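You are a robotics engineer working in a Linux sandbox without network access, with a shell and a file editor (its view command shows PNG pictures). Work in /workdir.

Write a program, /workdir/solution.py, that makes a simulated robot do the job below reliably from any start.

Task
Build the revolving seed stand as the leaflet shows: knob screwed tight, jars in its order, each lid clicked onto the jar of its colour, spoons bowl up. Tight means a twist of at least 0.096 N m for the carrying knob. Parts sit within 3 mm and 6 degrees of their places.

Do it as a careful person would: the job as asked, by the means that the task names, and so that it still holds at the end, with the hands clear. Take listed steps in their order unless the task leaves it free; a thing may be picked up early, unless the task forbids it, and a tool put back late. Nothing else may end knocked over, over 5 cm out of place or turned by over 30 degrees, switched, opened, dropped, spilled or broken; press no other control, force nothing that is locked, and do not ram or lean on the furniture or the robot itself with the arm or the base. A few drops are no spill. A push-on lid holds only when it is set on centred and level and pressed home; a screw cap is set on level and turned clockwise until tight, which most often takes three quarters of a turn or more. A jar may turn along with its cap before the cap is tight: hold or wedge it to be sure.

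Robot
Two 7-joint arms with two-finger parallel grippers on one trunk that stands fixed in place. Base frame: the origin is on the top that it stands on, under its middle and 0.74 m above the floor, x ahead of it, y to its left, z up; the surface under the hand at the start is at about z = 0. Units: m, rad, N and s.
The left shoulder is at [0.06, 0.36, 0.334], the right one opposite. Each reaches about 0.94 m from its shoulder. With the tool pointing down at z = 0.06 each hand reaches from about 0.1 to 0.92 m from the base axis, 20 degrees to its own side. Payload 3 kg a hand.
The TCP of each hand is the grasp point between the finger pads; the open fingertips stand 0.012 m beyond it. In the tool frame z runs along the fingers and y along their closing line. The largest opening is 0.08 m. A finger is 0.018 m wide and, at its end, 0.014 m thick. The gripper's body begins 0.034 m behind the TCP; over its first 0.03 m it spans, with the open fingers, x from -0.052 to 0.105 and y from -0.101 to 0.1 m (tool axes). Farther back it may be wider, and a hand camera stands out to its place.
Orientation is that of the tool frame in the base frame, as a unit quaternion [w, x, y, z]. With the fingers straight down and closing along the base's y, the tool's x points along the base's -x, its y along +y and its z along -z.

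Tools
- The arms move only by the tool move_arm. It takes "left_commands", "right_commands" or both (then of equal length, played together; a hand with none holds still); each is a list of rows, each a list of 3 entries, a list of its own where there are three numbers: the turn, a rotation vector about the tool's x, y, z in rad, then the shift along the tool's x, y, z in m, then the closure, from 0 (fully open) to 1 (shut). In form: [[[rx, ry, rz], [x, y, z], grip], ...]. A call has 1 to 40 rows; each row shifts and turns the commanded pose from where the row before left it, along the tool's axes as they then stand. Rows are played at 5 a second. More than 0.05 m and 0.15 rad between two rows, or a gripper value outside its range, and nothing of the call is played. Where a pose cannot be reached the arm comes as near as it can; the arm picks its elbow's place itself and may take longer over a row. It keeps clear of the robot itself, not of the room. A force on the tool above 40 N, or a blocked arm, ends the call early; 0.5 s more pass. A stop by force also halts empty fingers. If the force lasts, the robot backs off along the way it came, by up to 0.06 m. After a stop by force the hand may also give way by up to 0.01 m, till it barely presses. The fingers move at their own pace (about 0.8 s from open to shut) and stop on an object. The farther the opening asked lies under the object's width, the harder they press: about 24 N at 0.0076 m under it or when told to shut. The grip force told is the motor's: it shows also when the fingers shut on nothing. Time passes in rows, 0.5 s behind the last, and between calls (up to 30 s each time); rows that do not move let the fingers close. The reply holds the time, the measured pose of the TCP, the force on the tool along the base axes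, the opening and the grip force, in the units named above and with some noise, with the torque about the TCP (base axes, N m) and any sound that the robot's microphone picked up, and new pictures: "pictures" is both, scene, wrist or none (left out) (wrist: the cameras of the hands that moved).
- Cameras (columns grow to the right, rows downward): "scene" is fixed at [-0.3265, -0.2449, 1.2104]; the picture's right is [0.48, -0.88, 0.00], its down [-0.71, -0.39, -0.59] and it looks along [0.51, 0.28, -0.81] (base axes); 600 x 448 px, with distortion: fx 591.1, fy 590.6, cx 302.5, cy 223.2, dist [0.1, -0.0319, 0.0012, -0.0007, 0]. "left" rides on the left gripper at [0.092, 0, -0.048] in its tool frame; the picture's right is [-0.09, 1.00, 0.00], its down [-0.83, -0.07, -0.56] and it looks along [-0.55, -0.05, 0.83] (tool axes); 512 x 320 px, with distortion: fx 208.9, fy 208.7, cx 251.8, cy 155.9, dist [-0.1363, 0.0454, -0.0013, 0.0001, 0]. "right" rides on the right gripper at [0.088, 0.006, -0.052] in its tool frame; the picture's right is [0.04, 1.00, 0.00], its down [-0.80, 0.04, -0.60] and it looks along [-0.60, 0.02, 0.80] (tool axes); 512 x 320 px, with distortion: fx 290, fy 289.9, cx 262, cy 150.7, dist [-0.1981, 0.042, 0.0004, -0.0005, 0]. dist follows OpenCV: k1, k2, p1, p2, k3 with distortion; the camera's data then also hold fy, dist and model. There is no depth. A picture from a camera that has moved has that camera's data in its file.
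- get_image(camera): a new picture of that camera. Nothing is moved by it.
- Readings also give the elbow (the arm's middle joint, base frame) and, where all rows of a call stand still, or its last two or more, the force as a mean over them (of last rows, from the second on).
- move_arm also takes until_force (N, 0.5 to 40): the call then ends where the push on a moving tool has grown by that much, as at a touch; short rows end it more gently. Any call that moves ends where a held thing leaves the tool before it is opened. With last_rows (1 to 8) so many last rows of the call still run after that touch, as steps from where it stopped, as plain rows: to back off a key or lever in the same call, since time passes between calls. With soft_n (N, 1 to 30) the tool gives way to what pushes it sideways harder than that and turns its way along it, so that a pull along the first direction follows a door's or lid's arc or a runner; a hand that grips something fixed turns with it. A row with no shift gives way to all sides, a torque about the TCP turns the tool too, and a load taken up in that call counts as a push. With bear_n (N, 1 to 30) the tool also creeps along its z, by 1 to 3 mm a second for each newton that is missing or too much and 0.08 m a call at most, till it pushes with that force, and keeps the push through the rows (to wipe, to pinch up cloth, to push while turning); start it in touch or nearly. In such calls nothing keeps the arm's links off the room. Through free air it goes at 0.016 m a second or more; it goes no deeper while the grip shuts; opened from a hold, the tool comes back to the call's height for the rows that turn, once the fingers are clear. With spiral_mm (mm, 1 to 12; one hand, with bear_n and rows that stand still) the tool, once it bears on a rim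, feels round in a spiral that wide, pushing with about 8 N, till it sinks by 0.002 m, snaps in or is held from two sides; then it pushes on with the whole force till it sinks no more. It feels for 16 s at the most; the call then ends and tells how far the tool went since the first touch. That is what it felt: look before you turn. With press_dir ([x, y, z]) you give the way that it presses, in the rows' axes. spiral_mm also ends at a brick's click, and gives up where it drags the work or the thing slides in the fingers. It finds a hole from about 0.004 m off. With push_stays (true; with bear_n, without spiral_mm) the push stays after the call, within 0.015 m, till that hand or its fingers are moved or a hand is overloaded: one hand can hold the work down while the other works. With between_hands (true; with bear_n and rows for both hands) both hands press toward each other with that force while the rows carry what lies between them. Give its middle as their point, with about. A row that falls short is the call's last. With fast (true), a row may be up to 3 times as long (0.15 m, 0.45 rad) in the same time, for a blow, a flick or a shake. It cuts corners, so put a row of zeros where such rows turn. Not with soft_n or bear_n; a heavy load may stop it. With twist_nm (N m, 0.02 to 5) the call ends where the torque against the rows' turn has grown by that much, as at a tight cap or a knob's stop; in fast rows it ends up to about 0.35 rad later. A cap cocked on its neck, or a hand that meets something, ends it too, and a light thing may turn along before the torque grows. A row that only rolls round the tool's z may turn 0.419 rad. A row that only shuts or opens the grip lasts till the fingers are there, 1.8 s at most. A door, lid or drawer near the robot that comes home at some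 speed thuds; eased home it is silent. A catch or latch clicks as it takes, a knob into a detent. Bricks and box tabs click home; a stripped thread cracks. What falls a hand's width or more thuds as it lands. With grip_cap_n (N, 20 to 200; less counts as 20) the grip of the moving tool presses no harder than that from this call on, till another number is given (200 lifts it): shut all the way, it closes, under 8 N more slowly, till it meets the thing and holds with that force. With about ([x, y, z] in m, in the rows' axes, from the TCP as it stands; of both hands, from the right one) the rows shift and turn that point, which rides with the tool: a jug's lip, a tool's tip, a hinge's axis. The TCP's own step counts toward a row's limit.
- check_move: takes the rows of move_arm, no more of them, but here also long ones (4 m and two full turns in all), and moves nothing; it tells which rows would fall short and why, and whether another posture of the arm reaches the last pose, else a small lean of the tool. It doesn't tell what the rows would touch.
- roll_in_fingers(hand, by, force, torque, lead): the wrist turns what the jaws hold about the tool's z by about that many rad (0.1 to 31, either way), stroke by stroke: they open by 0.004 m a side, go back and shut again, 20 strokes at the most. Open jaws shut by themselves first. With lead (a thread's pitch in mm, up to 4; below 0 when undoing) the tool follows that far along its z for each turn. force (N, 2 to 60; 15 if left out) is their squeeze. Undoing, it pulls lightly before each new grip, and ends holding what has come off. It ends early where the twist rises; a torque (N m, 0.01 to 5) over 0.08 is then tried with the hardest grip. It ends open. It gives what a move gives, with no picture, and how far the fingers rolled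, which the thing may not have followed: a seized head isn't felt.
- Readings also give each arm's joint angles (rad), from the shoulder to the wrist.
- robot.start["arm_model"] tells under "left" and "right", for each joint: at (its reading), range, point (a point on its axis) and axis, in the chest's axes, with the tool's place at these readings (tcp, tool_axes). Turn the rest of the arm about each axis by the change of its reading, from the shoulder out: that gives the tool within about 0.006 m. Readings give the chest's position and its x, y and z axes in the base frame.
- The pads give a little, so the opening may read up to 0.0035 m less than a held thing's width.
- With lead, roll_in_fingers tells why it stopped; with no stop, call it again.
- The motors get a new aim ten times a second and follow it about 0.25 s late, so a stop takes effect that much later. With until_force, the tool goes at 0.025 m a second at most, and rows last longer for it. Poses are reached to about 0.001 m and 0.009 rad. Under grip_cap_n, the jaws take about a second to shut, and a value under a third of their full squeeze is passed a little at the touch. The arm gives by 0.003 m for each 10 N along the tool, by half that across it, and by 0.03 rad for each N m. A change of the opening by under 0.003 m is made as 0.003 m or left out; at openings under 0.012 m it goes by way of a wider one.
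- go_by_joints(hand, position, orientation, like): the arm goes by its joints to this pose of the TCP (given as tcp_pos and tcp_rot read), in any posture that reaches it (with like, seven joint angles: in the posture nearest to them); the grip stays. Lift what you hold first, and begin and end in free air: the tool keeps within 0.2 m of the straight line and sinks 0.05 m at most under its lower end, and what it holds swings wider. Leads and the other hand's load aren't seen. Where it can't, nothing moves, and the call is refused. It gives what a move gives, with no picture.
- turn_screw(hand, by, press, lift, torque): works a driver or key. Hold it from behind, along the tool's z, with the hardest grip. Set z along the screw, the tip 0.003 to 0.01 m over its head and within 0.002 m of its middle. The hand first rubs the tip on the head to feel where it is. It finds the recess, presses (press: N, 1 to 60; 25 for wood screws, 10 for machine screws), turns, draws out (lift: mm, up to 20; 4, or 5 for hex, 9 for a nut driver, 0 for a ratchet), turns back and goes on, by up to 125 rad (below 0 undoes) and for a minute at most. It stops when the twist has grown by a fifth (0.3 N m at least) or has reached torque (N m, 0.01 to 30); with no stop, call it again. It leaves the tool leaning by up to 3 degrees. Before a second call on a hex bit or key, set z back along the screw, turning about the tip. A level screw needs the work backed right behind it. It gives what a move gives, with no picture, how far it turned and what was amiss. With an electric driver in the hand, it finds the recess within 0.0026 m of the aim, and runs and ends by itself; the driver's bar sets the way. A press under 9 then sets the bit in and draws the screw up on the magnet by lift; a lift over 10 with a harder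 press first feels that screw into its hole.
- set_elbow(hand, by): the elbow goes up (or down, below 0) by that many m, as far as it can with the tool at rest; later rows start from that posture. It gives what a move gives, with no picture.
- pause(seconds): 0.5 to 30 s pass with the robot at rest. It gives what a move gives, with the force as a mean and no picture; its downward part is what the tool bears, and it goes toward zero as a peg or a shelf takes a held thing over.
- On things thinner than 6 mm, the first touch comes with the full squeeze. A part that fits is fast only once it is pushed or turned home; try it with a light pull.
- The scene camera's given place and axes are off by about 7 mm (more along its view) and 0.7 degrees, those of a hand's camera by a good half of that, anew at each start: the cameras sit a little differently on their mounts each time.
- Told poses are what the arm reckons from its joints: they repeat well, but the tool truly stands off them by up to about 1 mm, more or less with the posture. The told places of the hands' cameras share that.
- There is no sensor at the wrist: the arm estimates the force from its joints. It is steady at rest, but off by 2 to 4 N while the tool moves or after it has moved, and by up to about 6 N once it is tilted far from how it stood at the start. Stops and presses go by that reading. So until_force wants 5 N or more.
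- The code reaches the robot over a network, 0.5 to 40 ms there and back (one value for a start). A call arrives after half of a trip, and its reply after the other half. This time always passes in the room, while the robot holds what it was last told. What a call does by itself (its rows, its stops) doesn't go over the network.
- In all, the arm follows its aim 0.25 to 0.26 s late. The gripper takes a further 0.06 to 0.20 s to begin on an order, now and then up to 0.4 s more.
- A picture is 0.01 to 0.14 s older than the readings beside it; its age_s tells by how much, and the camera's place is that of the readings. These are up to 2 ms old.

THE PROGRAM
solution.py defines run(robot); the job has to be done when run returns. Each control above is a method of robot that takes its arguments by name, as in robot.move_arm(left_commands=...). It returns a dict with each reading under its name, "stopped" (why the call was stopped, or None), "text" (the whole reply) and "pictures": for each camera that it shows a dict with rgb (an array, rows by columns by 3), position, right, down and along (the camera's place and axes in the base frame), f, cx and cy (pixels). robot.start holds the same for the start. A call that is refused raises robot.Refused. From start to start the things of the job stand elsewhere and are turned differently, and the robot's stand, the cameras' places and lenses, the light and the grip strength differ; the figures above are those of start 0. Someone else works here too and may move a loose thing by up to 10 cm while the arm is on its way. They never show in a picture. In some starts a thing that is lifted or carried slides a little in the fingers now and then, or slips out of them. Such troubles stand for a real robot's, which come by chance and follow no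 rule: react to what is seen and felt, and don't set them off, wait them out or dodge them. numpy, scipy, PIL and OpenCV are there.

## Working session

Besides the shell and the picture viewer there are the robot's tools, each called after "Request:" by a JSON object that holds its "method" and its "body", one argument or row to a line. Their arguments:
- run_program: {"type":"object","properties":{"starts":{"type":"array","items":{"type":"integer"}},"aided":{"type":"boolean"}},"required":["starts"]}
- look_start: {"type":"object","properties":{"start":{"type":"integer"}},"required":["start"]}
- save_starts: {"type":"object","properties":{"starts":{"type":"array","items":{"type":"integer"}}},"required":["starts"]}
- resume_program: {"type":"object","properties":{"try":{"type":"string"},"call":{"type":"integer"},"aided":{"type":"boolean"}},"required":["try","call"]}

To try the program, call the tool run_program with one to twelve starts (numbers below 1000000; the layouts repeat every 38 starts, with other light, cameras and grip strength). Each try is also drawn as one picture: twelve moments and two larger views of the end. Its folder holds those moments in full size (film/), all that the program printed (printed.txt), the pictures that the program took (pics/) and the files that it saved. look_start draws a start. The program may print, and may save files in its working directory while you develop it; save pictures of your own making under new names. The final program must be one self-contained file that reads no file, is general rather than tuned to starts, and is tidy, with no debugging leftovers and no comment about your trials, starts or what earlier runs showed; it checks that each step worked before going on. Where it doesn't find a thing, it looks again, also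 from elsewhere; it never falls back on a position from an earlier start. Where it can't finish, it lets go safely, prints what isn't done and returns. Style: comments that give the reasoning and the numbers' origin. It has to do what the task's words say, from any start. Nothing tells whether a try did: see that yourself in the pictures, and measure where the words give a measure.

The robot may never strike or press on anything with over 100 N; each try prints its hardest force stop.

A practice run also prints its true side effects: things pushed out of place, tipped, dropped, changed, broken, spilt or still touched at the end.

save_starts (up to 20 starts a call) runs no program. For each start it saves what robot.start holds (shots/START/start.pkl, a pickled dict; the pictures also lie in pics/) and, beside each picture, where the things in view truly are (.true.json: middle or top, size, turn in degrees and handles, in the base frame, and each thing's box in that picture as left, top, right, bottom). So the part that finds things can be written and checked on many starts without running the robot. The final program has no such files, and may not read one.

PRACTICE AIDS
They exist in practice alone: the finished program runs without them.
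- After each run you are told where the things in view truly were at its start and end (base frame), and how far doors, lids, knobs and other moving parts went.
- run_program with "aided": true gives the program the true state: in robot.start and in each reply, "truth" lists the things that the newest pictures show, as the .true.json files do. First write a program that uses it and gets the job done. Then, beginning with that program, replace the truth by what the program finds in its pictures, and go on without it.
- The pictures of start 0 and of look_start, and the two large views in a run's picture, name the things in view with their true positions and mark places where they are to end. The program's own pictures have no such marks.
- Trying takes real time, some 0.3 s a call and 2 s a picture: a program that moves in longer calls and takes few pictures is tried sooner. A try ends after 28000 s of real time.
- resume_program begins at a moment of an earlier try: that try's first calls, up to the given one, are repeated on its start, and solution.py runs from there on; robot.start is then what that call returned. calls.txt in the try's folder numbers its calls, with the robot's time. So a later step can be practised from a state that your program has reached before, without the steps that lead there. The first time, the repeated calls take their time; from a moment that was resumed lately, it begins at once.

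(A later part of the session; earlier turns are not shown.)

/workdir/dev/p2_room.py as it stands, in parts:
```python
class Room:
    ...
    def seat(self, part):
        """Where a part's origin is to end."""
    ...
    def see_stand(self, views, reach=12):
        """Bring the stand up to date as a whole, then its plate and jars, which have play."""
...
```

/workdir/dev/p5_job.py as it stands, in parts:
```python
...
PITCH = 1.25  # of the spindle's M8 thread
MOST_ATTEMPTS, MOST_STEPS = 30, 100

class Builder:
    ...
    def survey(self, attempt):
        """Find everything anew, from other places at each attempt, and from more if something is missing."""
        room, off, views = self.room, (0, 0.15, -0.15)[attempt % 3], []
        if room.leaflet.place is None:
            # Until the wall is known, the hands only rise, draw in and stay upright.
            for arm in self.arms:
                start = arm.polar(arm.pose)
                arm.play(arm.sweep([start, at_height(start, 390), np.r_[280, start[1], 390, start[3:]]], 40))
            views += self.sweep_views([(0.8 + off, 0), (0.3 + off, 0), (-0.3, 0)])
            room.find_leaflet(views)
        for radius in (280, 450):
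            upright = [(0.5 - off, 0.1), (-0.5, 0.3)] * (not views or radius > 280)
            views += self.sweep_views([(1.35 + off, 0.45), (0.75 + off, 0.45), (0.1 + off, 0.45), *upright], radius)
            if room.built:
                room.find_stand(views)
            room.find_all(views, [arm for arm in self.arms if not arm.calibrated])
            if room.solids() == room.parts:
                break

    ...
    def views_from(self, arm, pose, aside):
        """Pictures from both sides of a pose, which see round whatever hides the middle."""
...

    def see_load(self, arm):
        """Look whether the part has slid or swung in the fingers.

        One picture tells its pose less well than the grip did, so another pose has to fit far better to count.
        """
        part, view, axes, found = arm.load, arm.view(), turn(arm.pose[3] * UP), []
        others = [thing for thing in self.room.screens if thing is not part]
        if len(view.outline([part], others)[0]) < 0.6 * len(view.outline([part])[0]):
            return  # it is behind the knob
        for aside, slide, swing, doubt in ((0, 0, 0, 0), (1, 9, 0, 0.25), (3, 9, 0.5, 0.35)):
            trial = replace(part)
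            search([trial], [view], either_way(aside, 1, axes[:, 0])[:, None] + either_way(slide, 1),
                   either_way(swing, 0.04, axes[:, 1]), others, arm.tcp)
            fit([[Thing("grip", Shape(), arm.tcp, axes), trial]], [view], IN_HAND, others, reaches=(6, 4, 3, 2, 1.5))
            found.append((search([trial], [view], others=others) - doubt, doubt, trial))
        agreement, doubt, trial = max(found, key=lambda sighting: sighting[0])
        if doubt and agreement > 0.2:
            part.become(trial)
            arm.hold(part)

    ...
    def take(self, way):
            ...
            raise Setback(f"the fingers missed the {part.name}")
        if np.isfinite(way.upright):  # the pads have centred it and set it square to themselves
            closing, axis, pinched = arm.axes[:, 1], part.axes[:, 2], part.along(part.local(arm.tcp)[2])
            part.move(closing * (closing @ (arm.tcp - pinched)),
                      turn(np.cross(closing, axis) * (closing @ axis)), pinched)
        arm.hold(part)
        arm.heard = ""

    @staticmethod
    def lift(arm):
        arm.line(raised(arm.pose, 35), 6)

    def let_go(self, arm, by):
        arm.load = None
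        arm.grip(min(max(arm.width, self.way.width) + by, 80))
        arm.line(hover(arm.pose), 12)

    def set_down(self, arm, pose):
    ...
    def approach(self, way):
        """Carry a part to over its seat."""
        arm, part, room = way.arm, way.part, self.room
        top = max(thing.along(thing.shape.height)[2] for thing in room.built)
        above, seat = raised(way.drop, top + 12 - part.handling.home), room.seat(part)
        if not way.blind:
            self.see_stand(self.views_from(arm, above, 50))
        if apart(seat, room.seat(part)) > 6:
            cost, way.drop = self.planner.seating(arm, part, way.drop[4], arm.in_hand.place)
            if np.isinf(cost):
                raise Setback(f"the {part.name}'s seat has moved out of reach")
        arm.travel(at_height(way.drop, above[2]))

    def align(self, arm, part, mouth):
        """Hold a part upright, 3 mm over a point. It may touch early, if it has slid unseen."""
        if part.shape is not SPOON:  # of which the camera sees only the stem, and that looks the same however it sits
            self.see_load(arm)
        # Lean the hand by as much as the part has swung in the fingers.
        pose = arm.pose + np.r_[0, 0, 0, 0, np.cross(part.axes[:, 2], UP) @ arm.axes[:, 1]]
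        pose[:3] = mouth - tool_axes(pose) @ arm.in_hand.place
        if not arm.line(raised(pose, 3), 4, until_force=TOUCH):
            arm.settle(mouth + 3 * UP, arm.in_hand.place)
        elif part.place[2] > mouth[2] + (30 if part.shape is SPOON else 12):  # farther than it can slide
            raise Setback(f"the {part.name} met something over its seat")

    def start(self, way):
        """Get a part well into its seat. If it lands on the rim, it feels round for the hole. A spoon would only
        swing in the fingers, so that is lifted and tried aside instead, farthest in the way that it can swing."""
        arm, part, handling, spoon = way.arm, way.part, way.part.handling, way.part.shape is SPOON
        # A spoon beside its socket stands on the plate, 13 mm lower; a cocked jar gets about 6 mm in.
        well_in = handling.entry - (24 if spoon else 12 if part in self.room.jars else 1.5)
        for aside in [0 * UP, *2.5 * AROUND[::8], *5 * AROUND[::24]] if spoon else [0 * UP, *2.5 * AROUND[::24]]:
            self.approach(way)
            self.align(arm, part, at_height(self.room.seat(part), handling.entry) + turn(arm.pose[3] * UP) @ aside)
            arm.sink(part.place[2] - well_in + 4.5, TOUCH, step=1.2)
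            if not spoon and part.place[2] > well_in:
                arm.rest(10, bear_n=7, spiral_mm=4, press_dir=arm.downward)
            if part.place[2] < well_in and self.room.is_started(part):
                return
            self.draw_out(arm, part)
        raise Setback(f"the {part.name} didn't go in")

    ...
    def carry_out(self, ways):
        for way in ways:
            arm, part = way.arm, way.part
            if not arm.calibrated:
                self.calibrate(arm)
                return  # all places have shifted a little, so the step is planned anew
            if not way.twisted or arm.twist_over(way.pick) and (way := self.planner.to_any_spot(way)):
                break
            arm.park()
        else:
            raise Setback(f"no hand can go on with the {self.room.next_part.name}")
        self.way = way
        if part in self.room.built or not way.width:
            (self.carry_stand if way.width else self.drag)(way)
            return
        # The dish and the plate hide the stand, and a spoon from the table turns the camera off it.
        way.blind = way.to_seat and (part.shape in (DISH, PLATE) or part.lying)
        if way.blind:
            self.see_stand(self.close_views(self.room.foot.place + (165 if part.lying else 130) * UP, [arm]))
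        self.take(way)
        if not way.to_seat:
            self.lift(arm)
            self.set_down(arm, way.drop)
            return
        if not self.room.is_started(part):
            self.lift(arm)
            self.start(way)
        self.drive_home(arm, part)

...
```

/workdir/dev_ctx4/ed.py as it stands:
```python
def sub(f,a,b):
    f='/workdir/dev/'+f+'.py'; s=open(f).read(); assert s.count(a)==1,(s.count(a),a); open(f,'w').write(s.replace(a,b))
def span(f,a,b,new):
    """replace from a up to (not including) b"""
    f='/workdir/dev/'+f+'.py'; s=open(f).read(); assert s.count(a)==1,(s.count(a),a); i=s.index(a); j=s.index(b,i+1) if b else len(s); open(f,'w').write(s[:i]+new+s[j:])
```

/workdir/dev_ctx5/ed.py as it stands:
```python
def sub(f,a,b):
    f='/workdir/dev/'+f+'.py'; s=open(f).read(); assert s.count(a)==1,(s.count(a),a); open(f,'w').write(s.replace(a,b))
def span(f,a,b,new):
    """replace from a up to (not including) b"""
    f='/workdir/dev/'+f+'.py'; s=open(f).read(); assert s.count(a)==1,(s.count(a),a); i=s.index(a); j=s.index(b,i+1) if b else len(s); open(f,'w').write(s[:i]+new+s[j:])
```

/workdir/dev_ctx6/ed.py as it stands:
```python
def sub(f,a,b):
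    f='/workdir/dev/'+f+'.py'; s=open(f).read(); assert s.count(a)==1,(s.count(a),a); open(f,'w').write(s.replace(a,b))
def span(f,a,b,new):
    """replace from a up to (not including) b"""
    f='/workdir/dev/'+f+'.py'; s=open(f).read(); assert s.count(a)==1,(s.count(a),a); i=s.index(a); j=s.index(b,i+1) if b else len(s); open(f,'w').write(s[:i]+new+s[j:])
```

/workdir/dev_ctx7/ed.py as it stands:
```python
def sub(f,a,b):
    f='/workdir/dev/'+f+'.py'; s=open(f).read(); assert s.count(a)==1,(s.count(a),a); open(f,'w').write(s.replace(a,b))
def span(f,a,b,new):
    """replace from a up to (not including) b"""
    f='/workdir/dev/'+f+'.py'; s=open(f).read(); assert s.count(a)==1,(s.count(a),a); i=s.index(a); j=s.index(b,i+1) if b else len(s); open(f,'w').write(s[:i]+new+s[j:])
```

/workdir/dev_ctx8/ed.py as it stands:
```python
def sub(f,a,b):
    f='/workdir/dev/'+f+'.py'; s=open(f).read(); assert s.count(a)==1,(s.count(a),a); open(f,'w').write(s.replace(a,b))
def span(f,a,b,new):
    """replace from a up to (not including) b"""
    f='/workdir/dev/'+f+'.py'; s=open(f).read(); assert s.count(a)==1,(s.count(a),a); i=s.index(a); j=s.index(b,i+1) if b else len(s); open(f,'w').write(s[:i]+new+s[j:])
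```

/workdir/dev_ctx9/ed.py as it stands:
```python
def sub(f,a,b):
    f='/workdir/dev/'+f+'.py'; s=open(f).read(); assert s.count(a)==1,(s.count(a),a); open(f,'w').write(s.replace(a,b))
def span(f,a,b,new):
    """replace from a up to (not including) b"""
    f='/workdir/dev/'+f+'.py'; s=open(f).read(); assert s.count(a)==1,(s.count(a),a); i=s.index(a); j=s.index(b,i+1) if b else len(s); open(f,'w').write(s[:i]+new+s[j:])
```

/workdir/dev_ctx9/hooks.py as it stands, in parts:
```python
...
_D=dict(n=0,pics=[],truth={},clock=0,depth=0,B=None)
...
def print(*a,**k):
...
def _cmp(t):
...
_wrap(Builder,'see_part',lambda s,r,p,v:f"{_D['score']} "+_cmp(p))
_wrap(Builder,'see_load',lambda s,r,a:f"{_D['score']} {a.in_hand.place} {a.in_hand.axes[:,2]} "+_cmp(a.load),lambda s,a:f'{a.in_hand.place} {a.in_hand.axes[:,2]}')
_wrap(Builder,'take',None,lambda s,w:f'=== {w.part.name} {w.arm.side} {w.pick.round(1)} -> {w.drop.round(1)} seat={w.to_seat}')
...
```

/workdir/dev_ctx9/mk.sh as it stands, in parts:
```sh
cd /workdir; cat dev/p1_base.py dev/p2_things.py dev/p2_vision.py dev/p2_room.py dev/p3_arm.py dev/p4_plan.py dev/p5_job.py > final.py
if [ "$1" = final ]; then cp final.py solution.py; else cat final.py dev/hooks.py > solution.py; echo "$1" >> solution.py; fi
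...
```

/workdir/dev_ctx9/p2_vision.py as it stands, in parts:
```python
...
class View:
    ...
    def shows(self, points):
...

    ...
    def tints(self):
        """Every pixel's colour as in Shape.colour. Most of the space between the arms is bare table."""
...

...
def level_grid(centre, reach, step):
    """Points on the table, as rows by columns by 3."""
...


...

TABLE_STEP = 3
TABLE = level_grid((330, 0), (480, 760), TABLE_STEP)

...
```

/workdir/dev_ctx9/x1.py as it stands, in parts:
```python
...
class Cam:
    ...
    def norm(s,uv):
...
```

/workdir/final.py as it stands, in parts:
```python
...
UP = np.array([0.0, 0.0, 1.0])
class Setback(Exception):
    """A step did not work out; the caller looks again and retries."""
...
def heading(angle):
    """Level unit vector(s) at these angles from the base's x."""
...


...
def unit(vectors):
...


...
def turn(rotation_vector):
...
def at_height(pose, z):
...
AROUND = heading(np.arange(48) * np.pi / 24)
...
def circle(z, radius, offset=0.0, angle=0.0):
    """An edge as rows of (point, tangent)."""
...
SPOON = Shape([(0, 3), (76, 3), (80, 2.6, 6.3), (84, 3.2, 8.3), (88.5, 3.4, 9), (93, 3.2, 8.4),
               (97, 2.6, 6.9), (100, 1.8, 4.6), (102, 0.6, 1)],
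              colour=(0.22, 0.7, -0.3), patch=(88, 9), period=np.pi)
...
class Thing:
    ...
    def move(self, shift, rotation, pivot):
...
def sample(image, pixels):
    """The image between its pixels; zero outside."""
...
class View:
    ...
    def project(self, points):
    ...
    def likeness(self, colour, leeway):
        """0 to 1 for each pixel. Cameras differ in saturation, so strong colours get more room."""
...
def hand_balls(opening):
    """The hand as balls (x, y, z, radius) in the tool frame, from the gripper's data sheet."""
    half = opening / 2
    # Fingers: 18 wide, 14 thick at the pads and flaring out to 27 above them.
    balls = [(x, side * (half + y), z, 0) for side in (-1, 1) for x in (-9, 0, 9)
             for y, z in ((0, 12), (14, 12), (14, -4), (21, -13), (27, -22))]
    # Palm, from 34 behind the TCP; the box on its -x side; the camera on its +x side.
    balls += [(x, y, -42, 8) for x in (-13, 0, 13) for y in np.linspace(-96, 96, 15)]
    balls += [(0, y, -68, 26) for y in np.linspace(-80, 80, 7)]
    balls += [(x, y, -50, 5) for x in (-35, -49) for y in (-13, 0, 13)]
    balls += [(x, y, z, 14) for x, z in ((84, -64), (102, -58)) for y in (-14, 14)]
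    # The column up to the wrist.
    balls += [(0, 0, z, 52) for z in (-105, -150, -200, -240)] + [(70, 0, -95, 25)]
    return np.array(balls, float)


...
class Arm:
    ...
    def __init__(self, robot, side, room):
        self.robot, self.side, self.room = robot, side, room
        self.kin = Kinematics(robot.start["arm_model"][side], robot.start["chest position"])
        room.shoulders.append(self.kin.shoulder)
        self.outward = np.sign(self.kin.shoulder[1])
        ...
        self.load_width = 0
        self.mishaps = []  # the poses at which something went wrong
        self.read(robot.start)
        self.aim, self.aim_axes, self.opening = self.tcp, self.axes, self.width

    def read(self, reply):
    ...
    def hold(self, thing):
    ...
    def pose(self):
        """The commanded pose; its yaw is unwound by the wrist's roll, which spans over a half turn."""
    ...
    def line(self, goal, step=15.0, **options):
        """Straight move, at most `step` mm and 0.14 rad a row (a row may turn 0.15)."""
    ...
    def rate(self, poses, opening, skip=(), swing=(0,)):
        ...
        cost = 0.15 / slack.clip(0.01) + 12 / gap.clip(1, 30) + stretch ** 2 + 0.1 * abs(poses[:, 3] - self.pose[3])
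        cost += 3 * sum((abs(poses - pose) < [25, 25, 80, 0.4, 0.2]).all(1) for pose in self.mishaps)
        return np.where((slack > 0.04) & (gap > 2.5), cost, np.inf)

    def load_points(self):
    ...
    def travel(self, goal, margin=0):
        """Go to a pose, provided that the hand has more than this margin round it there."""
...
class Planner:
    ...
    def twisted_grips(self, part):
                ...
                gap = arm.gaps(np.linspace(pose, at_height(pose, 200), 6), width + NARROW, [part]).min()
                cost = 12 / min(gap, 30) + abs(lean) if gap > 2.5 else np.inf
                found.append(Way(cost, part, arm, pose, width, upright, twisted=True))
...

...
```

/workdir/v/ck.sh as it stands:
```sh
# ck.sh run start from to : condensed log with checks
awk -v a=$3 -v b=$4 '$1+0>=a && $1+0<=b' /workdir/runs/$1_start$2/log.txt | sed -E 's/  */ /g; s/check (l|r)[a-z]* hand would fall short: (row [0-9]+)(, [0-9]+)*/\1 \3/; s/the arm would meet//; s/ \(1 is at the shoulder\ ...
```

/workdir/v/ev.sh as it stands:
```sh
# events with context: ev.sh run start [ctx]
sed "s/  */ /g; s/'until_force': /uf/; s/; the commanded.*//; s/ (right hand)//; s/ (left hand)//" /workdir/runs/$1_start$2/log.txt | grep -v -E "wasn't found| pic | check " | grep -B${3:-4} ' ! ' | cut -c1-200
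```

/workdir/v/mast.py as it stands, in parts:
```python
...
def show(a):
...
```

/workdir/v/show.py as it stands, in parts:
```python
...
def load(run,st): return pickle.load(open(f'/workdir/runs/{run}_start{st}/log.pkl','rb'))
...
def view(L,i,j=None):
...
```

View /workdir/runs/048_start28/film.png

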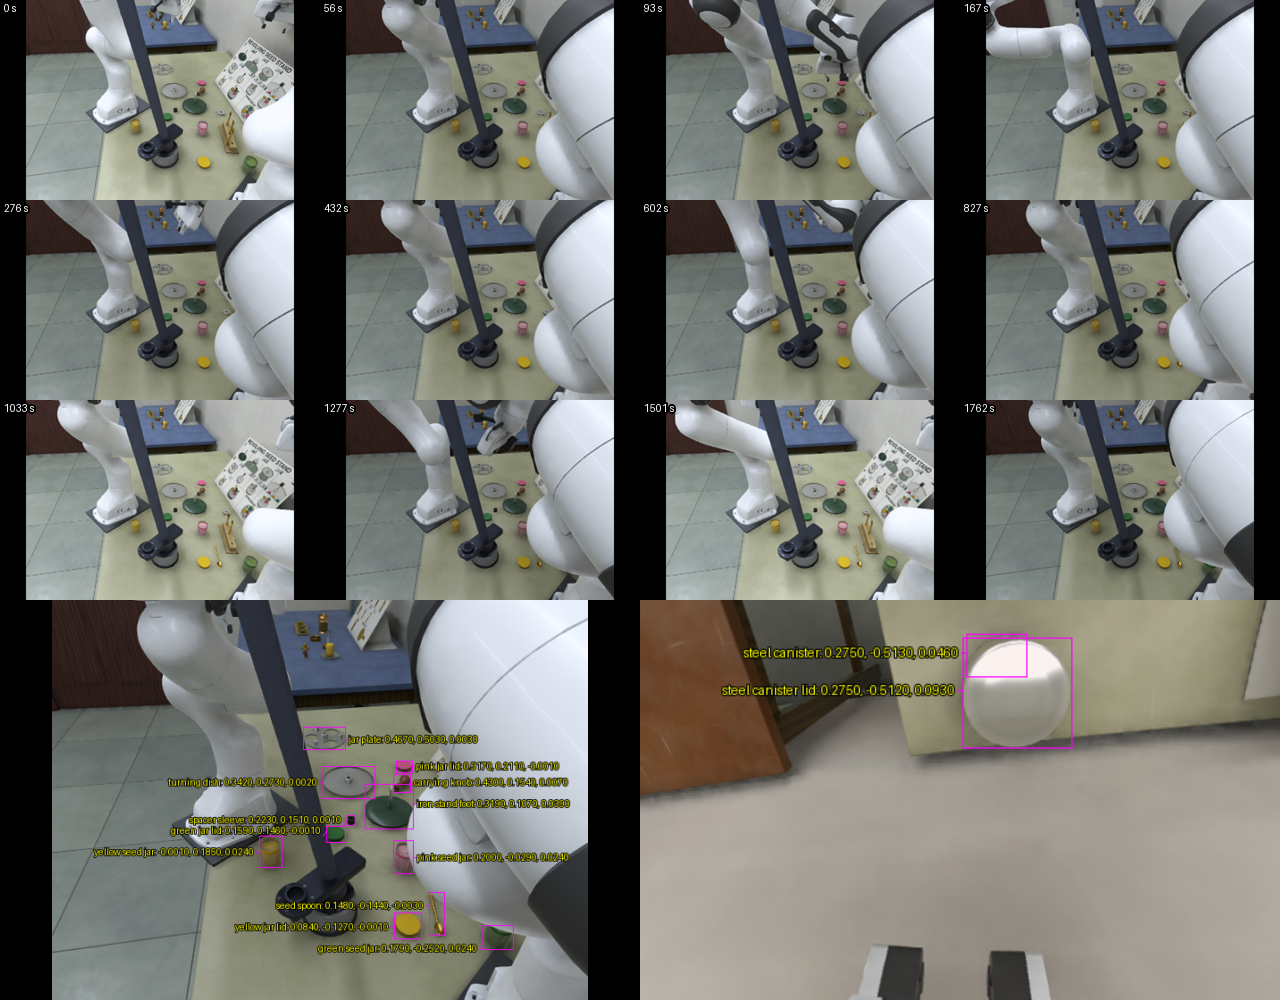

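```bash
cd /workdir && python3 - <<'E'
import sys; sys.path.insert(0,'/workdir/dev')
from ed import *
sub('p3_arm','''    balls += [(x, y, -50, 5)''','''    balls += [(x, y, -88, 17) for x in (-12, 12) for y in np.linspace(-84, 84, 9)]
    balls += [(x, y, -50, 5)''')
sub('p3_arm','# Palm, from 34 behind the TCP;','# Palm, from 34 to 105 behind the TCP;')
sub('p3_arm','''        self.mishaps = []  # the poses at which something went wrong
''','''        self.failed_grips = []
''')
sub('p3_arm','''        cost += 3 * sum((abs(poses - pose) < [25, 25, 80, 0.4, 0.2]).all(1) for pose in self.mishaps)
        return np.where((slack > 0.04) & (gap > 2.5), cost, np.inf)
''','''        return np.where((slack > 0.04) & (gap > 2.5), cost + self.wariness(poses), np.inf)

    def wariness(self, poses):
        """What it costs to try a failed grip again. After two failures, another one has to be found."""
        failures = sum((abs(poses - pose) < [20, 20, 20, 0.4, 0.2]).all(-1) for pose in self.failed_grips)
        return np.where(failures < 2, 3 * failures, np.inf)
''')
sub('p4_plan','cost = 12 / min(gap, 30) + abs(lean) if gap','cost = 12 / min(gap, 30) + abs(lean) + arm.wariness(pose) if gap')
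sub('p5_job','''                for arm in self.arms:
                    arm.mishaps.append(arm.pose)
''','')
sub('p5_job','''        self.take(way)
''','''        arm.failed_grips.append(way.pick)  # until it has worked
        self.take(way)
        arm.failed_grips.pop()
''')
sub('p5_job','''        else:
            raise Setback(f"no hand can go on''','''        else:
            for arm in self.arms:
                arm.failed_grips.clear()
            raise Setback(f"no hand can go on''')
E
sh v/ck.sh 048 21 322 332 | cut -c1-150 | grep -v pic; python3 v/moved.py 048 21 | head -4;  echo; sh v/ck.sh 048 24 870 885 | cut -c1-150 | tail -8; grep -A1 "^ 884" runs/048_start24/log.txt | head -1 | sed -E 's/  */ /g' | cut -c1-400; echo;  sh v/ck.sh 048 26 555 617 | grep -v " pic \| [lr] , \| [lr]  (row"| cut -c1-150 | tail -22;  grep  "^ 617" runs/048_start26/log.txt | head -1 | sed -E 's/  */ /g' | cut -c1-400
```

```text
 322 215.1 . l 12 [413.5 313.8 74.6] F [-2. 1. -1.] M 0.19 w 41.4 0.0 
 325 216.2 . l 3 [474.3 278.9 74.1] F [-2. 1. -2.] M 0.24 w 41.4 0.0 
 328 217.2 . l 2 [442.8 295.8 74.1] F [-0. 1. -0.] M -0.02 w 41.4 0.1 
 329 217.2 < see_part 0.68 dish[445.3 298.1 -0.1]t0.0 err[1.3 1.1 0.2]T0
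 330 218.0 . l 1 [445.1 298.5 66.3] F [-0. 0. -1.] M 0.01 w 41.4 0.1 
 331 220.8 . l 11 {uf7} [445.9 297.6 18.5] F [-1. 1. 2.] M 0.06 w 41.4 0.0 stopped in row 11 (left hand): touch
 331 220.8 ! take the hand met something on its way to the dish score 0.68 dish[445.3 298.1 -0.1]t0.0 err[1.3 1.1 0.2]T0
 331 220.8 PRINT Setback: the hand met something on its way to the dish.
 332 223.5 . l 11 [445. 298.8 174.7] F [-1. 1. -2.] M -0.01 w 41.4 0.1 
turning dish [444. 297.   3.] -> [427. 239.   3.] calls 329 335
seed spoon [473. -57.  53.] -> [475. -60.  53.] calls 1356 1365
pink seed jar [419. 134.  55.] -> [422. 134.  55.] calls 1499 1516

 871 915.6 l , 31 (row 19:  the other arm; short by 0.01 0.0 NO
 872 915.6 l , 31 (row 19:  the other arm; short by 0.01 0.0 NO
 881 915.6 > take === pink jar left [ 241.8 -300.2 57. 0.8 0.4] -> [365.9 104.6 86.3 -3.5 0.4] seat=True
 883 923.3 . l 28 [ 380.4 -146. 378.2] F [-2. 2. 1.] M 0.2 w 58.9 0.1 
 884 926.6 . l 27 [ 216.9 -275. 217.5] F [-2. -1. 3.] M 0.35 w 58.9 0.1 left hand out of reach, approached as far as the arm can: row 14 (row 14:  the
 884 926.6 ! take the left arm out of reach score 0.66 green jar[413.1 46. 27.8]t0.4 err[ 1.1 -1.8 -2.1]T0
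 884 926.6 PRINT Setback: the left arm out of reach.
 884 926.6 . l 27 [ 216.9 -275. 217.5] F [-2. -1. 3.] M 0.35 w 58.9 0.1 left hand out of reach, approached as far as the arm can: row 14 (row 14: the arm would meet the other arm; short by 0.006 m and 0.0 rad)

 562 495.1 . l 27 [357. 427.6 121.9] F [-1. 0. 2.] M 0.12 w 79.9 0.0 
 565 496.7 . l 4 [407.2 340.9 121.3] F [-1. 2. 2.] M 0.12 w 79.9 0.0 
 568 497.9 . l 3 [382.1 383.9 121.9] F [-1. -2. 1.] M -0.1 w 79.9 0.1 
 568 497.9 < sight knob [(0.47, [386, 387, 14], 86), (0.47, [386, 388, 14], 86), (0.24, [386, 387, 14], 86)]
 568 497.9 < see_tumbled knob[405.8 366.3 11.9]t86.0 err[1.1 0.2 1. ]T85
 570 501.7 . l 12 [255.5 560.3 377.6] F [-0. 0. -0.] M -0.06 w 79.9 0.0 
 611 501.7 > take === knob left [373.6 400.4 16.2 -0.8 -0.4] -> [381. 384. 47.2 -1.6 1.1] seat=False
 616 509.1 . l 21 [374.1 400.3 218.1] F [-0. -1. 0.] M 0.16 w 46.9 0.1 
 617 510.0 . l 20 [374. 400.7 208. ] F [ 0. -1. 0.] M 0.06 w 46.9 0.1 left hand out of reach, approached as far as the arm can: row 2 (row 2:  the rob
 617 510.0 ! take the left arm out of reach score 0.04 knob[388.1 365.2 -0. ]t0.0 err[ 3.1 -21.8 15.9]T85
 617 510.0 PRINT Setback: the left arm out of reach.
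 617 510.0 . l 20 [374. 400.7 208. ] F [ 0. -1. 0.] M 0.06 w 46.9 0.1 left hand out of reach, approached as far as the arm can: row 2 (row 2: the arm would meet the robot's body; short by 0.005 m and 0.0 rad)
```

```bash
cd /workdir && sh v/ck.sh 048 20 1500 1692 | grep -v " pic \| [lr] , \| [lr]  (row" | grep "uf7\|<\|>\|!" | sed 's/stopped in row//; s/(left hand)//; s/(right hand)//' | cut -c1-135 | head -48
```

```text
1500 1344.2 . r 11 {uf7} [ 509. -224.8 79.2] F [-0. -0. 2.] M 0.13 w 24.2 0.0 
1511 1358.7 < see_stand 0.72 foot[393.2 31.1 3.5]t0.2 err[ 1.1 -0. 3.7]T0 plate yaw 20.7 t0.8 [-0.13 -0.23 57.93]
1514 1369.3 . r 18 {uf7} [341.7 12.6 150. ] F [-0. 1. 2.] M 0.19 w 5.9 39.0 
1516 1376.0 . r 27 {uf7} [343.6 12.4 118.3] F [-0. -1. 1.] M 0.1 w 5.9 39.2 
1516 1376.0 < start miss [ 0.6 0.8 17.9]
1518 1379.0 . r 9 {uf7} [342.8 12.2 101.4] F [-1. 1. 2.] M 0.24 w 5.9 39.4  4 : touch
1518 1379.0 < lower felt 1.0
1530 1386.2 < see_on_seat True 0.58 spoon 1[342.9 11.6 30.9]t0.6 err[0.4 0.4 1.6]T0
1530 1386.2 < see_stand 0.68 foot[393.3 30.9 3.8]t0.2 err[ 1.2 -0.2 4. ]T0 plate yaw 20.5 t0.7 [-0.3 -0.24 57.83]
1554 1402.3 > take === spoon 2 left [ 487. -174.5 79.4 -0.5 0. ] -> [401.5 87.9 100.7 -1.7 0. ] seat=True
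1563 1418.3 < see_part 0.57 spoon 2[ 492.6 -181.7 8.2]t6.5 err[ 5. -1.2 1.2]T5
1565 1422.0 . l 11 {uf7} [ 485.8 -177. 79.8] F [0. 0. 1.] M -0.15 w 23.6 0.0 
1575 1431.1 < see_stand 0.63 foot[392.8 32.1 3.2]t0.2 err[0.6 1. 4. ]T0 plate yaw 21.2 t0.5 [-0.08 -0.57 57.53]
1578 1441.2 . l 18 {uf7} [400.7 85.2 151.1] F [-0. -0. 0.] M -0.11 w 5.9 39.4 
1579 1445.7 . l 27 {uf7} [401.7 85.9 131.3] F [-1. 0. 2.] M -0.09 w 5.9 38.9  19 : touch
1588 1452.0 < see_stand 0.61 foot[392.7 31.8 3. ]t0.2 err[0.5 0.7 3.8]T0 plate yaw 17.3 t0.3 [-0.3 -0.66 57.43]
1591 1462.1 . l 18 {uf7} [403. 81.4 151.7] F [-0. -1. 0.] M -0.33 w 5.9 39.2 
1593 1465.2 . l 27 {uf7} [404.8 81.8 144.3] F [-2. -1. 2.] M -0.26 w 5.9 38.9  9 : touch
1602 1471.0 < see_stand 0.62 foot[392.7 31.3 2.8]t0.2 err[0.5 0.2 3.6]T0 plate yaw 16.9 t0.1 [-0.31 -0.48 57.35]
1605 1481.3 . l 18 {uf7} [405.8 81.5 151.7] F [-0. -1. -0.] M -0.18 w 5.9 39.0 
1607 1484.4 . l 27 {uf7} [406.2 82.4 144.1] F [ 0. -0. 3.] M -0.17 w 5.9 38.7  9 : touch
1616 1490.1 < see_stand 0.62 foot[392.6 31.2 2.7]t0.2 err[0.4 0.1 3.5]T0 plate yaw 16.7 t0.3 [-0.29 -0.23 57.47]
1619 1500.1 . l 18 {uf7} [405.7 84.7 151.3] F [ 1. -1. 0.] M -0.17 w 5.9 38.6 
1621 1505.5 . l 27 {uf7} [408. 84.5 131.1] F [ 0. -1. 2.] M -0.18 w 5.9 38.7  21 : touch
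1630 1511.8 < see_stand 0.60 foot[392.3 30.8 2.6]t0.2 err[ 0.2 -0.2 3.4]T0 plate yaw 17.1 t0.5 [-0.32 -0.29 57.46]
1633 1521.9 . l 18 {uf7} [404.3 86.2 151.1] F [-1. -1. 1.] M -0.1 w 5.9 39.2 
1634 1526.5 . l 27 {uf7} [405.3 86.3 131.2] F [ 0. -1. 2.] M -0.1 w 5.9 39.1  20 : touch
1643 1532.7 < see_stand 0.62 foot[392.4 30.8 2.5]t0.2 err[ 0.3 -0.2 3.3]T0 plate yaw 16.7 t0.5 [-0.28 -0.09 57.51]
1646 1542.9 . l 18 {uf7} [402.5 84.8 151.4] F [-1. -1. 0.] M -0.38 w 5.9 38.6 
1647 1547.5 . l 27 {uf7} [403.4 85.8 131.2] F [-1. -0. 3.] M -0.3 w 5.9 39.0  20 : touch
1656 1553.7 < see_stand 0.61 foot[392.5 30.6 2.3]t0.2 err[ 0.4 -0.4 3.1]T0 plate yaw 16.7 t0.4 [-0.21 -0.16 57.51]
1659 1563.6 . l 18 {uf7} [402. 82.4 151.2] F [-1. -1. 1.] M -0.14 w 5.9 38.9 
1662 1567.4 . l 27 {uf7} [402.6 81.6 144.3] F [ 0. -0. 2.] M -0.1 w 5.9 39.1  9 : touch
1671 1573.3 < see_stand 0.62 foot[392.5 30.7 2.2]t0.2 err[ 0.3 -0.3 3. ]T0 plate yaw 16.6 t0.5 [-0.24 -0.05 57.51]
1674 1583.2 . l 18 {uf7} [403.5 78.7 151.3] F [0. 0. 1.] M -0.2 w 5.9 38.6 
1675 1585.7 . l 27 {uf7} [404. 78.1 143.7] F [-0. -2. 1.] M -0.22 w 5.9 39.1  10 : touch
1684 1591.6 < see_stand 0.61 foot[392.4 30.4 2.2]t0.2 err[ 0.3 -0.6 3. ]T0 plate yaw 16.5 t0.4 [-0.2 0.07 57.59]
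1687 1601.3 . l 18 {uf7} [404.8 88.5 150.9] F [-0. -0. 0.] M -0.21 w 5.9 39.1 
1689 1606.9 . l 27 {uf7} [406.2 88.1 130.9] F [-1. -1. 2.] M -0.21 w 5.9 38.7  21 : touch
1690 1608.6 ! start the spoon 2 didn't go in score 0.61 spoon 1[340.5 15.1 29.3]t0.0 err[0.5 0.1 0.6]T5
```

```bash
cd /workdir && cat v/tries.py | head -20; cat > v/t_tip.py <<'E'
exec(open('/workdir/v/show.py').read().split("if __name__")[0])
import glob
ims=[]
def tip(L,i):
    p=L[i]; V=[view(L,i),view(L,i+1)]; pl,ax=p['things'][p['load']]; tcp=p['tcp']-p['table']*UP; A=p['axes']
    v=V[0]; shifts=np.arange(-25,25,.25)
    px=v.project(pl+np.outer(shifts+3,A[:,0]))
    br=np.min([sample(w.likeness(SPOON.colour,.7),px)[:,0] for w in V],0)
    t=np.array([sample(w.tints,px) for w in V]); 
    s=shifts[np.argmax(np.cumsum(br-.4*np.median(br[:30])))]
    y=t[...,1].min(0); s2=shifts[np.argmax(np.cumsum(y-.5*np.median(y[:30])))]
    c=px[100].astype(int); im=[]
    for w in V:
        x=cv2.resize(w.rgb[max(c[1]-45,0):c[1]+45,c[0]-14:c[0]+14].astype(np.uint8),(84,270),interpolation=cv2.INTER_CUBIC)
        for k,col in((100,(255,0,0)),(int((s2+25)*4),(0,255,0))):
            q=((px[k]-c+[14.5,45.5])*3).astype(int); cv2.line(x,(q[0]+12,q[1]),(q[0]+30,q[1]),col,1); cv2.circle(x,tuple(map(int,q)),1,col)
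        im.append(x)
    ims.append(np.hstack(im))
    return s,s2,np.median(br[:30]),np.median(y[:30])
for d in sys.argv[1:]:
    run,st=d.split('_'); L=load(run,st); out=[]; i=0
    while i<len(L)-1:
        if (L[i]['load'] or '').startswith('spoon') and L[i+1]['load']==L[i]['load']:
            j=i
            while j<len(L) and L[j]['load']==L[i]['load']: j+=1
            r=tip(L,i); out.append(f"{L[i]['hand'][0]}x{(j-i)//2}:{r[0]:.1f}/{r[1]:.1f}({r[2]:.1f},{r[3]:.1f})"); i=j
        else: i+=1
    print(d,*out)
n=10; ims+=[0*ims[0]]*(-len(ims)%n)
cv2.imwrite('/tmp/s.png',np.vstack([np.hstack(ims[k:k+n]) for k in range(0,len(ims),n)])[...,::-1])
E
OMP_NUM_THREADS=1 python3 v/t_tip.py 047_10 047_16 048_19 048_20 048_21 048_23 048_24 048_25 048_26 048_27 048_29 048_30
```

```text
import re,sys,glob,collections
C=collections.Counter(); n=0; name="?"; ly=0
for d in sorted(glob.glob('/workdir/runs/0[34][0-9]_start*/log.txt')+glob.glob('/workdir/runs/02[5-9]_start*/log.txt')):
    for line in open(d):
        m=re.search(r'take === (.*?) (left|right) \[(.*?)\]',line)
        if m: name=m[1]; n=-1; ly=float(m[3].split()[2])<40
        if '< see_load' in line: n+=1
        if '< start' in line or '! start' in line:
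            k='spoon'+'L'*ly if 'spoon' in name else name.split()[-1]; C[k]+=1
            if n>1 or '! start' in line: print(d[14:-8].replace('_start',' '),line[:4],k,n,'ok' if '< start' in line else line.split('start')[1][:45].replace(' the ',' '),end=';\n')
print(C)
047_10 rx1:-4.0/-4.0(0.9,0.7) rx3:-19.0/14.5(0.2,0.3) lx1:24.8/-21.2(0.0,0.0) rx1:-4.8/-4.5(0.8,0.7)
047_16 rx1:-2.5/-2.5(0.8,0.7) rx1:-1.8/-1.8(0.6,0.7) rx1:0.5/0.8(0.8,0.6)
048_19 rx1:24.8/-4.5(0.0,0.8) rx1:-3.2/-3.8(0.4,0.8) rx1:-15.2/-2.2(0.3,0.9)
048_20 rx1:-3.8/-4.2(0.4,0.9) lx9:5.8/6.8(0.6,0.7) rx1:-6.2/-1.5(0.3,1.0) lx9:9.0/9.2(0.7,0.7) lx1:-1.8/-1.8(0.5,0.9)
048_21 lx1:-2.5/-2.8(0.9,0.7) lx1:-3.5/-3.2(0.8,0.8) rx1:-1.2/-1.5(0.7,0.9)
048_23 rx1:-10.2/-3.0(0.2,0.8) lx1:-2.0/-0.5(0.8,0.6) rx1:-3.0/-3.2(0.5,0.9)
048_24 lx1:-2.0/-2.0(0.9,0.8) lx1:-0.8/-1.2(0.2,0.8) lx1:-3.5/-3.5(0.7,0.8)
048_25 lx1:-2.2/-2.2(0.8,0.8) lx1:-3.5/-3.5(0.6,0.8) rx1:-3.8/-4.0(0.6,0.8)
048_26 rx1:-2.8/-2.8(0.7,0.6) rx1:-2.2/3.0(0.8,0.6) rx1:-2.8/-2.8(0.8,0.6)
048_27 rx1:-3.5/-4.0(0.7,0.8) rx1:-4.5/-3.5(0.7,0.8) rx1:-4.5/-4.2(0.7,0.7)
048_29 rx1:-2.8/-2.5(0.2,1.0) lx1:-2.0/-2.5(0.2,0.8) lx1:-2.0/-2.2(0.5,0.8)
048_30 lx1:-2.2/-2.5(0.7,0.9) lx1:-9.0/-1.5(0.4,0.8) rx1:-1.5/-1.5(0.8,0.8)
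```

View /tmp/s.png

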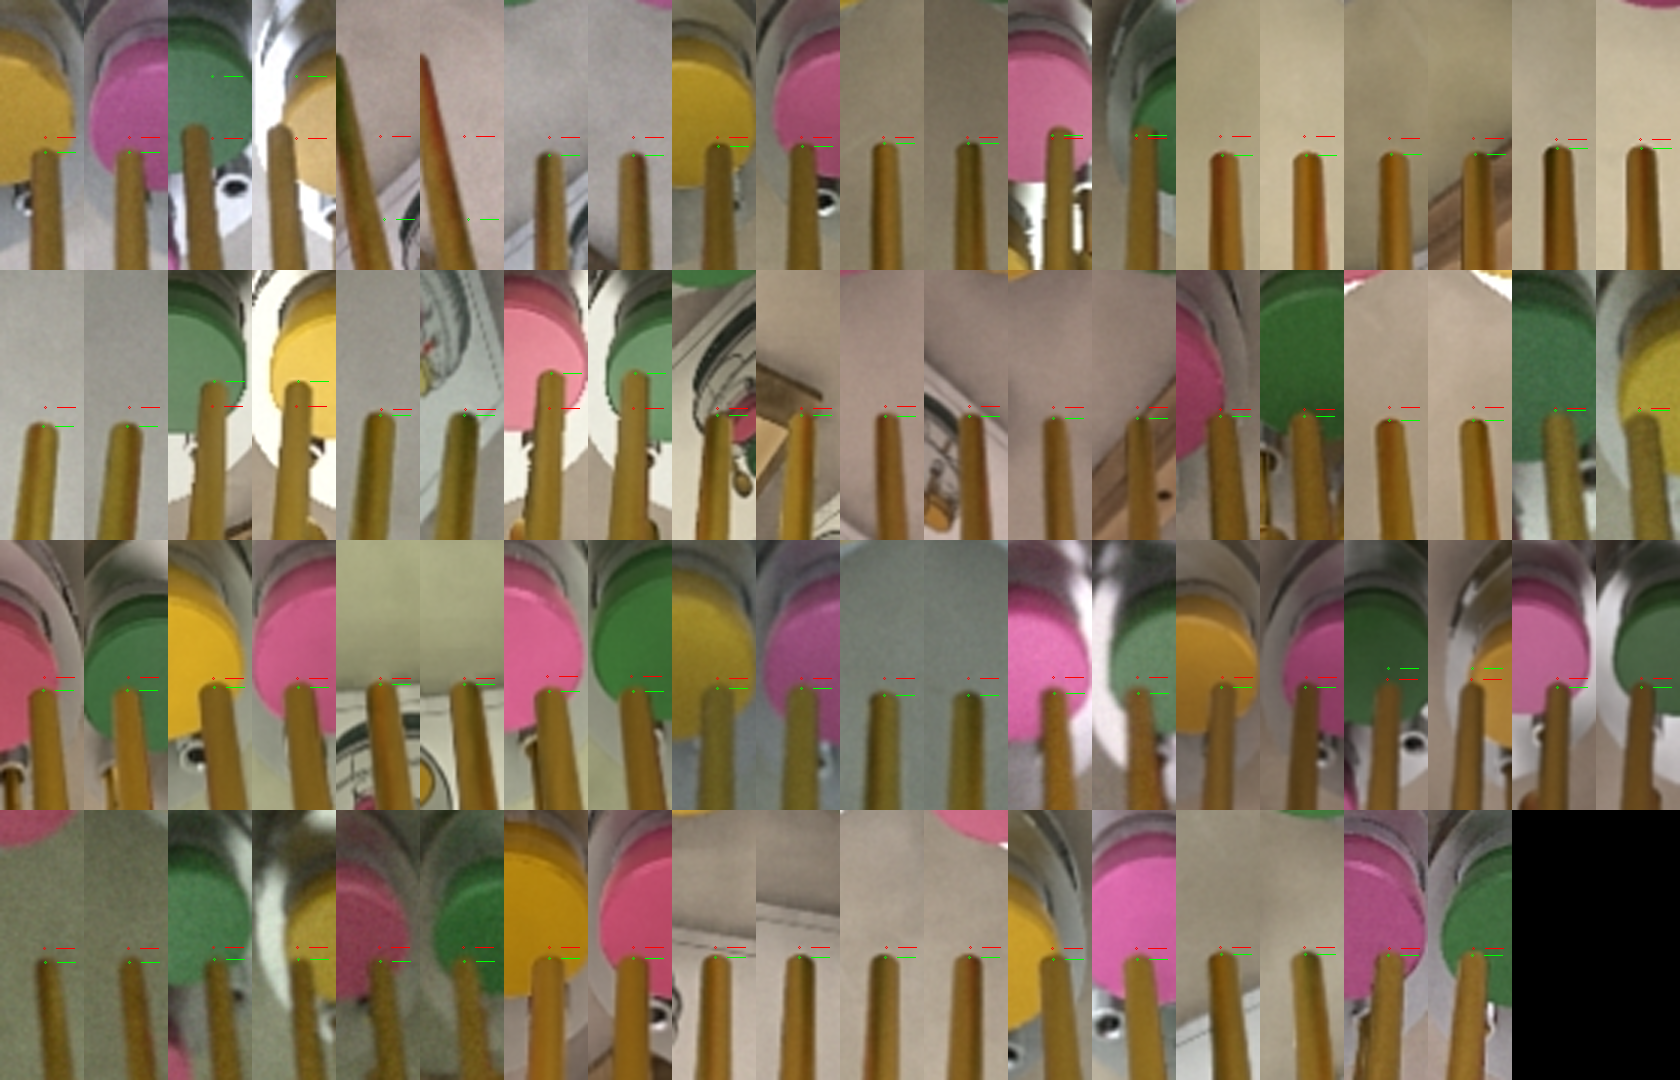

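```bash
cd /workdir && python3 - <<'E'
import sys; sys.path.insert(0,'/workdir/dev')
from ed import *
sub('p2_vision','''TABLE_STEP = 3
''','''def swing_of(spoon, pivot, views):
    """The turn about its grip that takes a held spoon's tip to where the last view shows it.

    The tip is brass in the same pixels of all views, whatever passes behind it. Under 2 mm is within
    the camera's own error, and the rounded tip finds its socket from there.
    """
    brass = np.min([view.tints[..., :2].sum(2) for view in views], axis=0)
    stem = spoon.place - pivot
    ways = unit(stem + level_grid((0, 0), 24, 0.75).reshape(-1, 1, 3))
    beyond, aside, _ = level_grid((-2, 0), (8, 5), 1.1).reshape(-1, 1, 3).T.transpose(0, 2, 1)
    points = pivot + (np.linalg.norm(stem) + beyond) * ways + aside * unit(np.cross(stem, views[-1].eye - pivot))
    seen, inside = sample(brass, views[-1].project(points)), (beyond < 0.5) & (abs(aside) < 3)
    contrast = seen[:, inside].mean(1) - seen[:, ~inside].mean(1)
    swing = np.cross(unit(stem), ways[contrast.argmax(), 0])
    return swing * (contrast.max() > 0.35 and np.linalg.norm(np.cross(swing, stem)) > 2)


TABLE_STEP = 3
''')
sub('p5_job','''    def see_load(self, arm):
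''','''    def see_load(self, arm, earlier_views):
''')
sub('p5_job','''        part, view, axes, found = arm.load, arm.view(), turn(arm.pose[3] * UP), []
''','''        part, view, axes, found = arm.load, arm.view(), turn(arm.pose[3] * UP), []
        if part.shape is SPOON:  # the outline of its stem looks the same however it sits
            if earlier_views and view.shows(part.place):
                arm.hold(part.move(0, turn(swing_of(part, arm.tcp, [*earlier_views, view])), arm.tcp))
            return
''')
sub('p5_job','''        """Carry a part to over its seat."""''','''        """Carry a part to over its seat, and look at both."""''')
sub('p5_job','''        if not way.blind:
            self.see_stand(self.views_from(arm, above, 50))
''','''        if views := not way.blind and self.views_from(arm, above, 50):
            self.see_stand(views)
''')
sub('p5_job','''        arm.travel(at_height(way.drop, above[2]))
''','''        arm.travel(at_height(way.drop, above[2]))
        self.see_load(arm, views)
''')
sub('p5_job','''    def align(self, arm, part, mouth):''','''    @staticmethod
    def align(arm, part, mouth):''')
sub('p5_job','''        if part.shape is not SPOON:  # of which the camera sees only the stem, and that looks the same however it sits
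            self.see_load(arm)
''','')
sub('p5_job','''so that is lifted and tried aside instead, farthest in the way that it can swing."""''','''so that is lifted and tried aside instead."""''')
sub('p5_job','''        for aside in [0 * UP, *2.5 * AROUND[::8], *5 * AROUND[::24]] if spoon else [0 * UP, *2.5 * AROUND[::24]]:
''','''        for aside in SPOON_TRIES if spoon else [0 * UP, *2.5 * AROUND[::24]]:
''')
sub('p5_job','''MOST_ATTEMPTS, MOST''','''# A spoon that has slid down in the fingers looks swung toward the camera, so its tries go farthest that way.
SPOON_TRIES = [*np.outer([0, 4, 8], heading(np.pi)), *3 * heading(np.radians([0, 60, -60, 120, -120])),
               *np.outer([12, -6], heading(np.pi))]
MOST_ATTEMPTS, MOST''')
sub('hooks',"lambda s,r,a:f\"{_D['score']} {a.in_hand.place} {a.in_hand.axes[:,2]} \"+_cmp(a.load),lambda s,a:","lambda s,r,a,v:f\"{_D['score']} {a.in_hand.place} {a.in_hand.axes[:,2]} \"+_cmp(a.load),lambda s,a,v:")
E
cat > v/t_tip.py <<'E'
exec(open('/workdir/v/show.py').read().split("if __name__")[0])
src=open('/workdir/dev/p2_vision.py').read(); src=src[src.index('def swing_of'):src.index('TABLE_STEP = 3')]
exec(src[:src.index('    return swing')]+'    return np.cross(swing,stem),contrast.max()')
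for d in sys.argv[1:]:
    run,st=d.split('_'); L=load(run,st); out=[]; i=0
    while i<len(L)-1:
        if (L[i]['load'] or '').startswith('spoon') and L[i+1]['load']==L[i]['load']:
            j=i
            while j<len(L) and L[j]['load']==L[i]['load']: j+=1
            p=L[i+1]; s=Thing('s',SPOON,*p['things'][p['load']]); r,c=swing_of(s,p['tcp']-p['table']*UP,[view(L,i),view(L,i+1)]); r=r@p['axes']
            out.append(f"x{(j-i)//2}:{r[0]:.1f},{r[1]:.1f}({c:.1f})"); i=j
        else: i+=1
    print(d,*out)
E
OMP_NUM_THREADS=1 python3 v/t_tip.py 047_10 047_16 048_19 048_20 048_21 048_23 048_24 048_25 048_26 048_27 048_29 048_30 048_8
```

```text
047_10 x1:-1.5,-0.1(0.6) x3:5.6,-3.6(0.6) x1:-15.4,-4.9(0.6) x1:-2.7,-0.1(0.6)
047_16 x1:-0.7,0.1(0.6) x1:1.0,0.2(0.7) x1:4.9,2.1(0.7)
048_19 x1:-2.3,-0.5(0.9) x1:-1.7,0.3(0.8) x1:0.0,0.0(0.9)
048_20 x1:-1.4,-0.5(0.8) x9:8.3,0.1(0.7) x1:0.0,0.0(0.9) x9:11.6,0.1(0.8) x1:1.1,0.1(0.7)
048_21 x1:-0.6,0.5(0.7) x1:-0.7,-0.2(0.6) x1:0.7,-0.0(0.7)
048_23 x1:-1.0,0.3(0.9) x1:0.7,-0.1(0.7) x1:-1.0,-0.3(1.0)
048_24 x1:0.0,0.0(0.7) x1:1.0,0.4(0.8) x1:-1.1,0.1(0.9)
048_25 x1:-14.0,-0.2(0.5) x1:-1.1,-0.1(0.7) x1:-18.5,-0.3(0.7)
048_26 x1:0.0,0.0(0.4) x1:0.5,0.5(0.6) x1:0.7,0.3(0.6)
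048_27 x1:-1.6,-0.3(0.7) x1:-1.0,0.3(0.7) x1:0.0,0.0(0.7)
048_29 x1:0.0,0.0(0.8) x1:0.0,0.0(0.8) x1:0.0,0.0(0.7)
048_30 x1:0.0,0.0(0.7) x1:1.0,0.3(0.7) x1:1.1,-0.1(0.8)
048_8 x1:0.7,-0.0(0.7) x1:0.6,-0.4(0.7) x1:0.7,0.3(0.7)
```

```bash
cd /workdir && python3 - <<'E'
import sys; sys.path.insert(0,'/workdir/dev')
from ed import *
span('p2_vision','''    beyond, aside, _ = level_grid((-2''','''    swing = np.cross(unit(stem)''','''    across = unit(np.cross(stem, views[-1].eye - pivot))

    def patch(beyond, aside):
        points = [pivot + (np.linalg.norm(stem) + a) * ways + b * across for a in beyond for b in aside]
        return sample(brass, views[-1].project(np.hstack(points))).mean((1, 2))

    # The stem's last 6 mm, against what lies beyond its end and beside it.
    end = range(-6, 1)
    contrast = patch(end, (-2, 0, 2)) - 0.7 * patch(range(1, 8), (-2, 0, 2)) - 0.3 * patch(end, (-4, 4))
''')
E
OMP_NUM_THREADS=1 python3 v/t_tip.py 047_10 047_16 048_19 048_20 048_21 048_23 048_24 048_25 048_26 048_27 048_29 048_30 048_8 045_9 045_11 045_14 045_17 045_18 045_32 045_35 045_8; grep "lower felt" runs/047_start16/log.txt | tail -3
```

```text
047_10 x1:-0.7,-0.1(0.5) x3:5.6,-3.6(0.5) x1:23.2,-9.2(0.5) x1:-1.7,-0.3(0.6)
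047_16 x1:-0.7,0.1(0.5) x1:1.0,0.2(0.6) x1:4.9,2.1(0.7)
048_19 x1:-2.3,-0.5(0.8) x1:-1.7,0.3(0.8) x1:0.0,0.0(0.9)
048_20 x1:-1.4,-0.5(0.8) x9:8.3,0.1(0.7) x1:0.0,0.0(0.8) x9:11.6,0.1(0.7) x1:1.1,0.1(0.7)
048_21 x1:0.0,0.0(0.7) x1:-0.7,-0.2(0.6) x1:0.7,-0.0(0.7)
048_23 x1:-1.0,0.3(0.9) x1:0.7,-0.1(0.7) x1:-1.0,-0.3(0.9)
048_24 x1:0.7,0.1(0.6) x1:1.0,0.4(0.8) x1:0.0,0.0(0.8)
048_25 x1:0.0,0.0(0.4) x1:-1.1,-0.1(0.6) x1:0.0,0.0(0.6)
048_26 x1:0.8,0.7(0.4) x1:0.5,0.5(0.6) x1:0.7,0.3(0.6)
048_27 x1:-1.4,0.4(0.6) x1:-1.4,1.0(0.7) x1:0.0,0.0(0.7)
048_29 x1:0.0,0.0(0.7) x1:0.0,0.0(0.8) x1:0.0,0.0(0.7)
048_30 x1:0.0,0.0(0.6) x1:1.0,0.3(0.7) x1:1.1,-0.1(0.8)
048_8 x1:0.7,-0.0(0.7) x1:0.6,-0.4(0.7) x1:0.7,0.3(0.7)
045_9 x2:1.7,0.1(0.6) x12:5.2,5.5(0.9) x2:-2.1,0.4(0.8) x4:-1.4,-1.0(0.7) x4:-0.3,-0.5(0.8) x2:2.2,0.5(0.8)
045_11 x2:2.2,-0.2(0.7) x2:0.0,0.0(0.7) x2:1.4,0.4(0.5)
045_14 x2:25.2,6.1(0.5) x2:2.1,0.8(0.9) x2:2.2,-0.4(0.6)
045_17 x2:0.5,0.5(0.4) x2:1.7,-0.1(0.7) x2:1.4,-0.4(0.5)
045_18 x2:-4.7,-10.9(0.2) x2:0.0,0.0(0.8) x1:-2.1,0.1(0.9)
045_32 x3:24.2,-1.2(0.5) x2:2.1,-0.3(0.8) x2:1.5,0.1(0.8)
045_35 x2:-0.7,0.0(0.7) x2:1.6,0.4(0.8) x2:-0.5,-0.9(0.5)
045_8 x2:2.2,-0.3(0.7) x2:1.6,-0.3(0.8) x2:0.0,0.0(0.7)
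1770 1656.6   < lower felt 0.2
1845 1732.8   < lower felt 0.4
1913 1803.0   < lower felt 4.8
```

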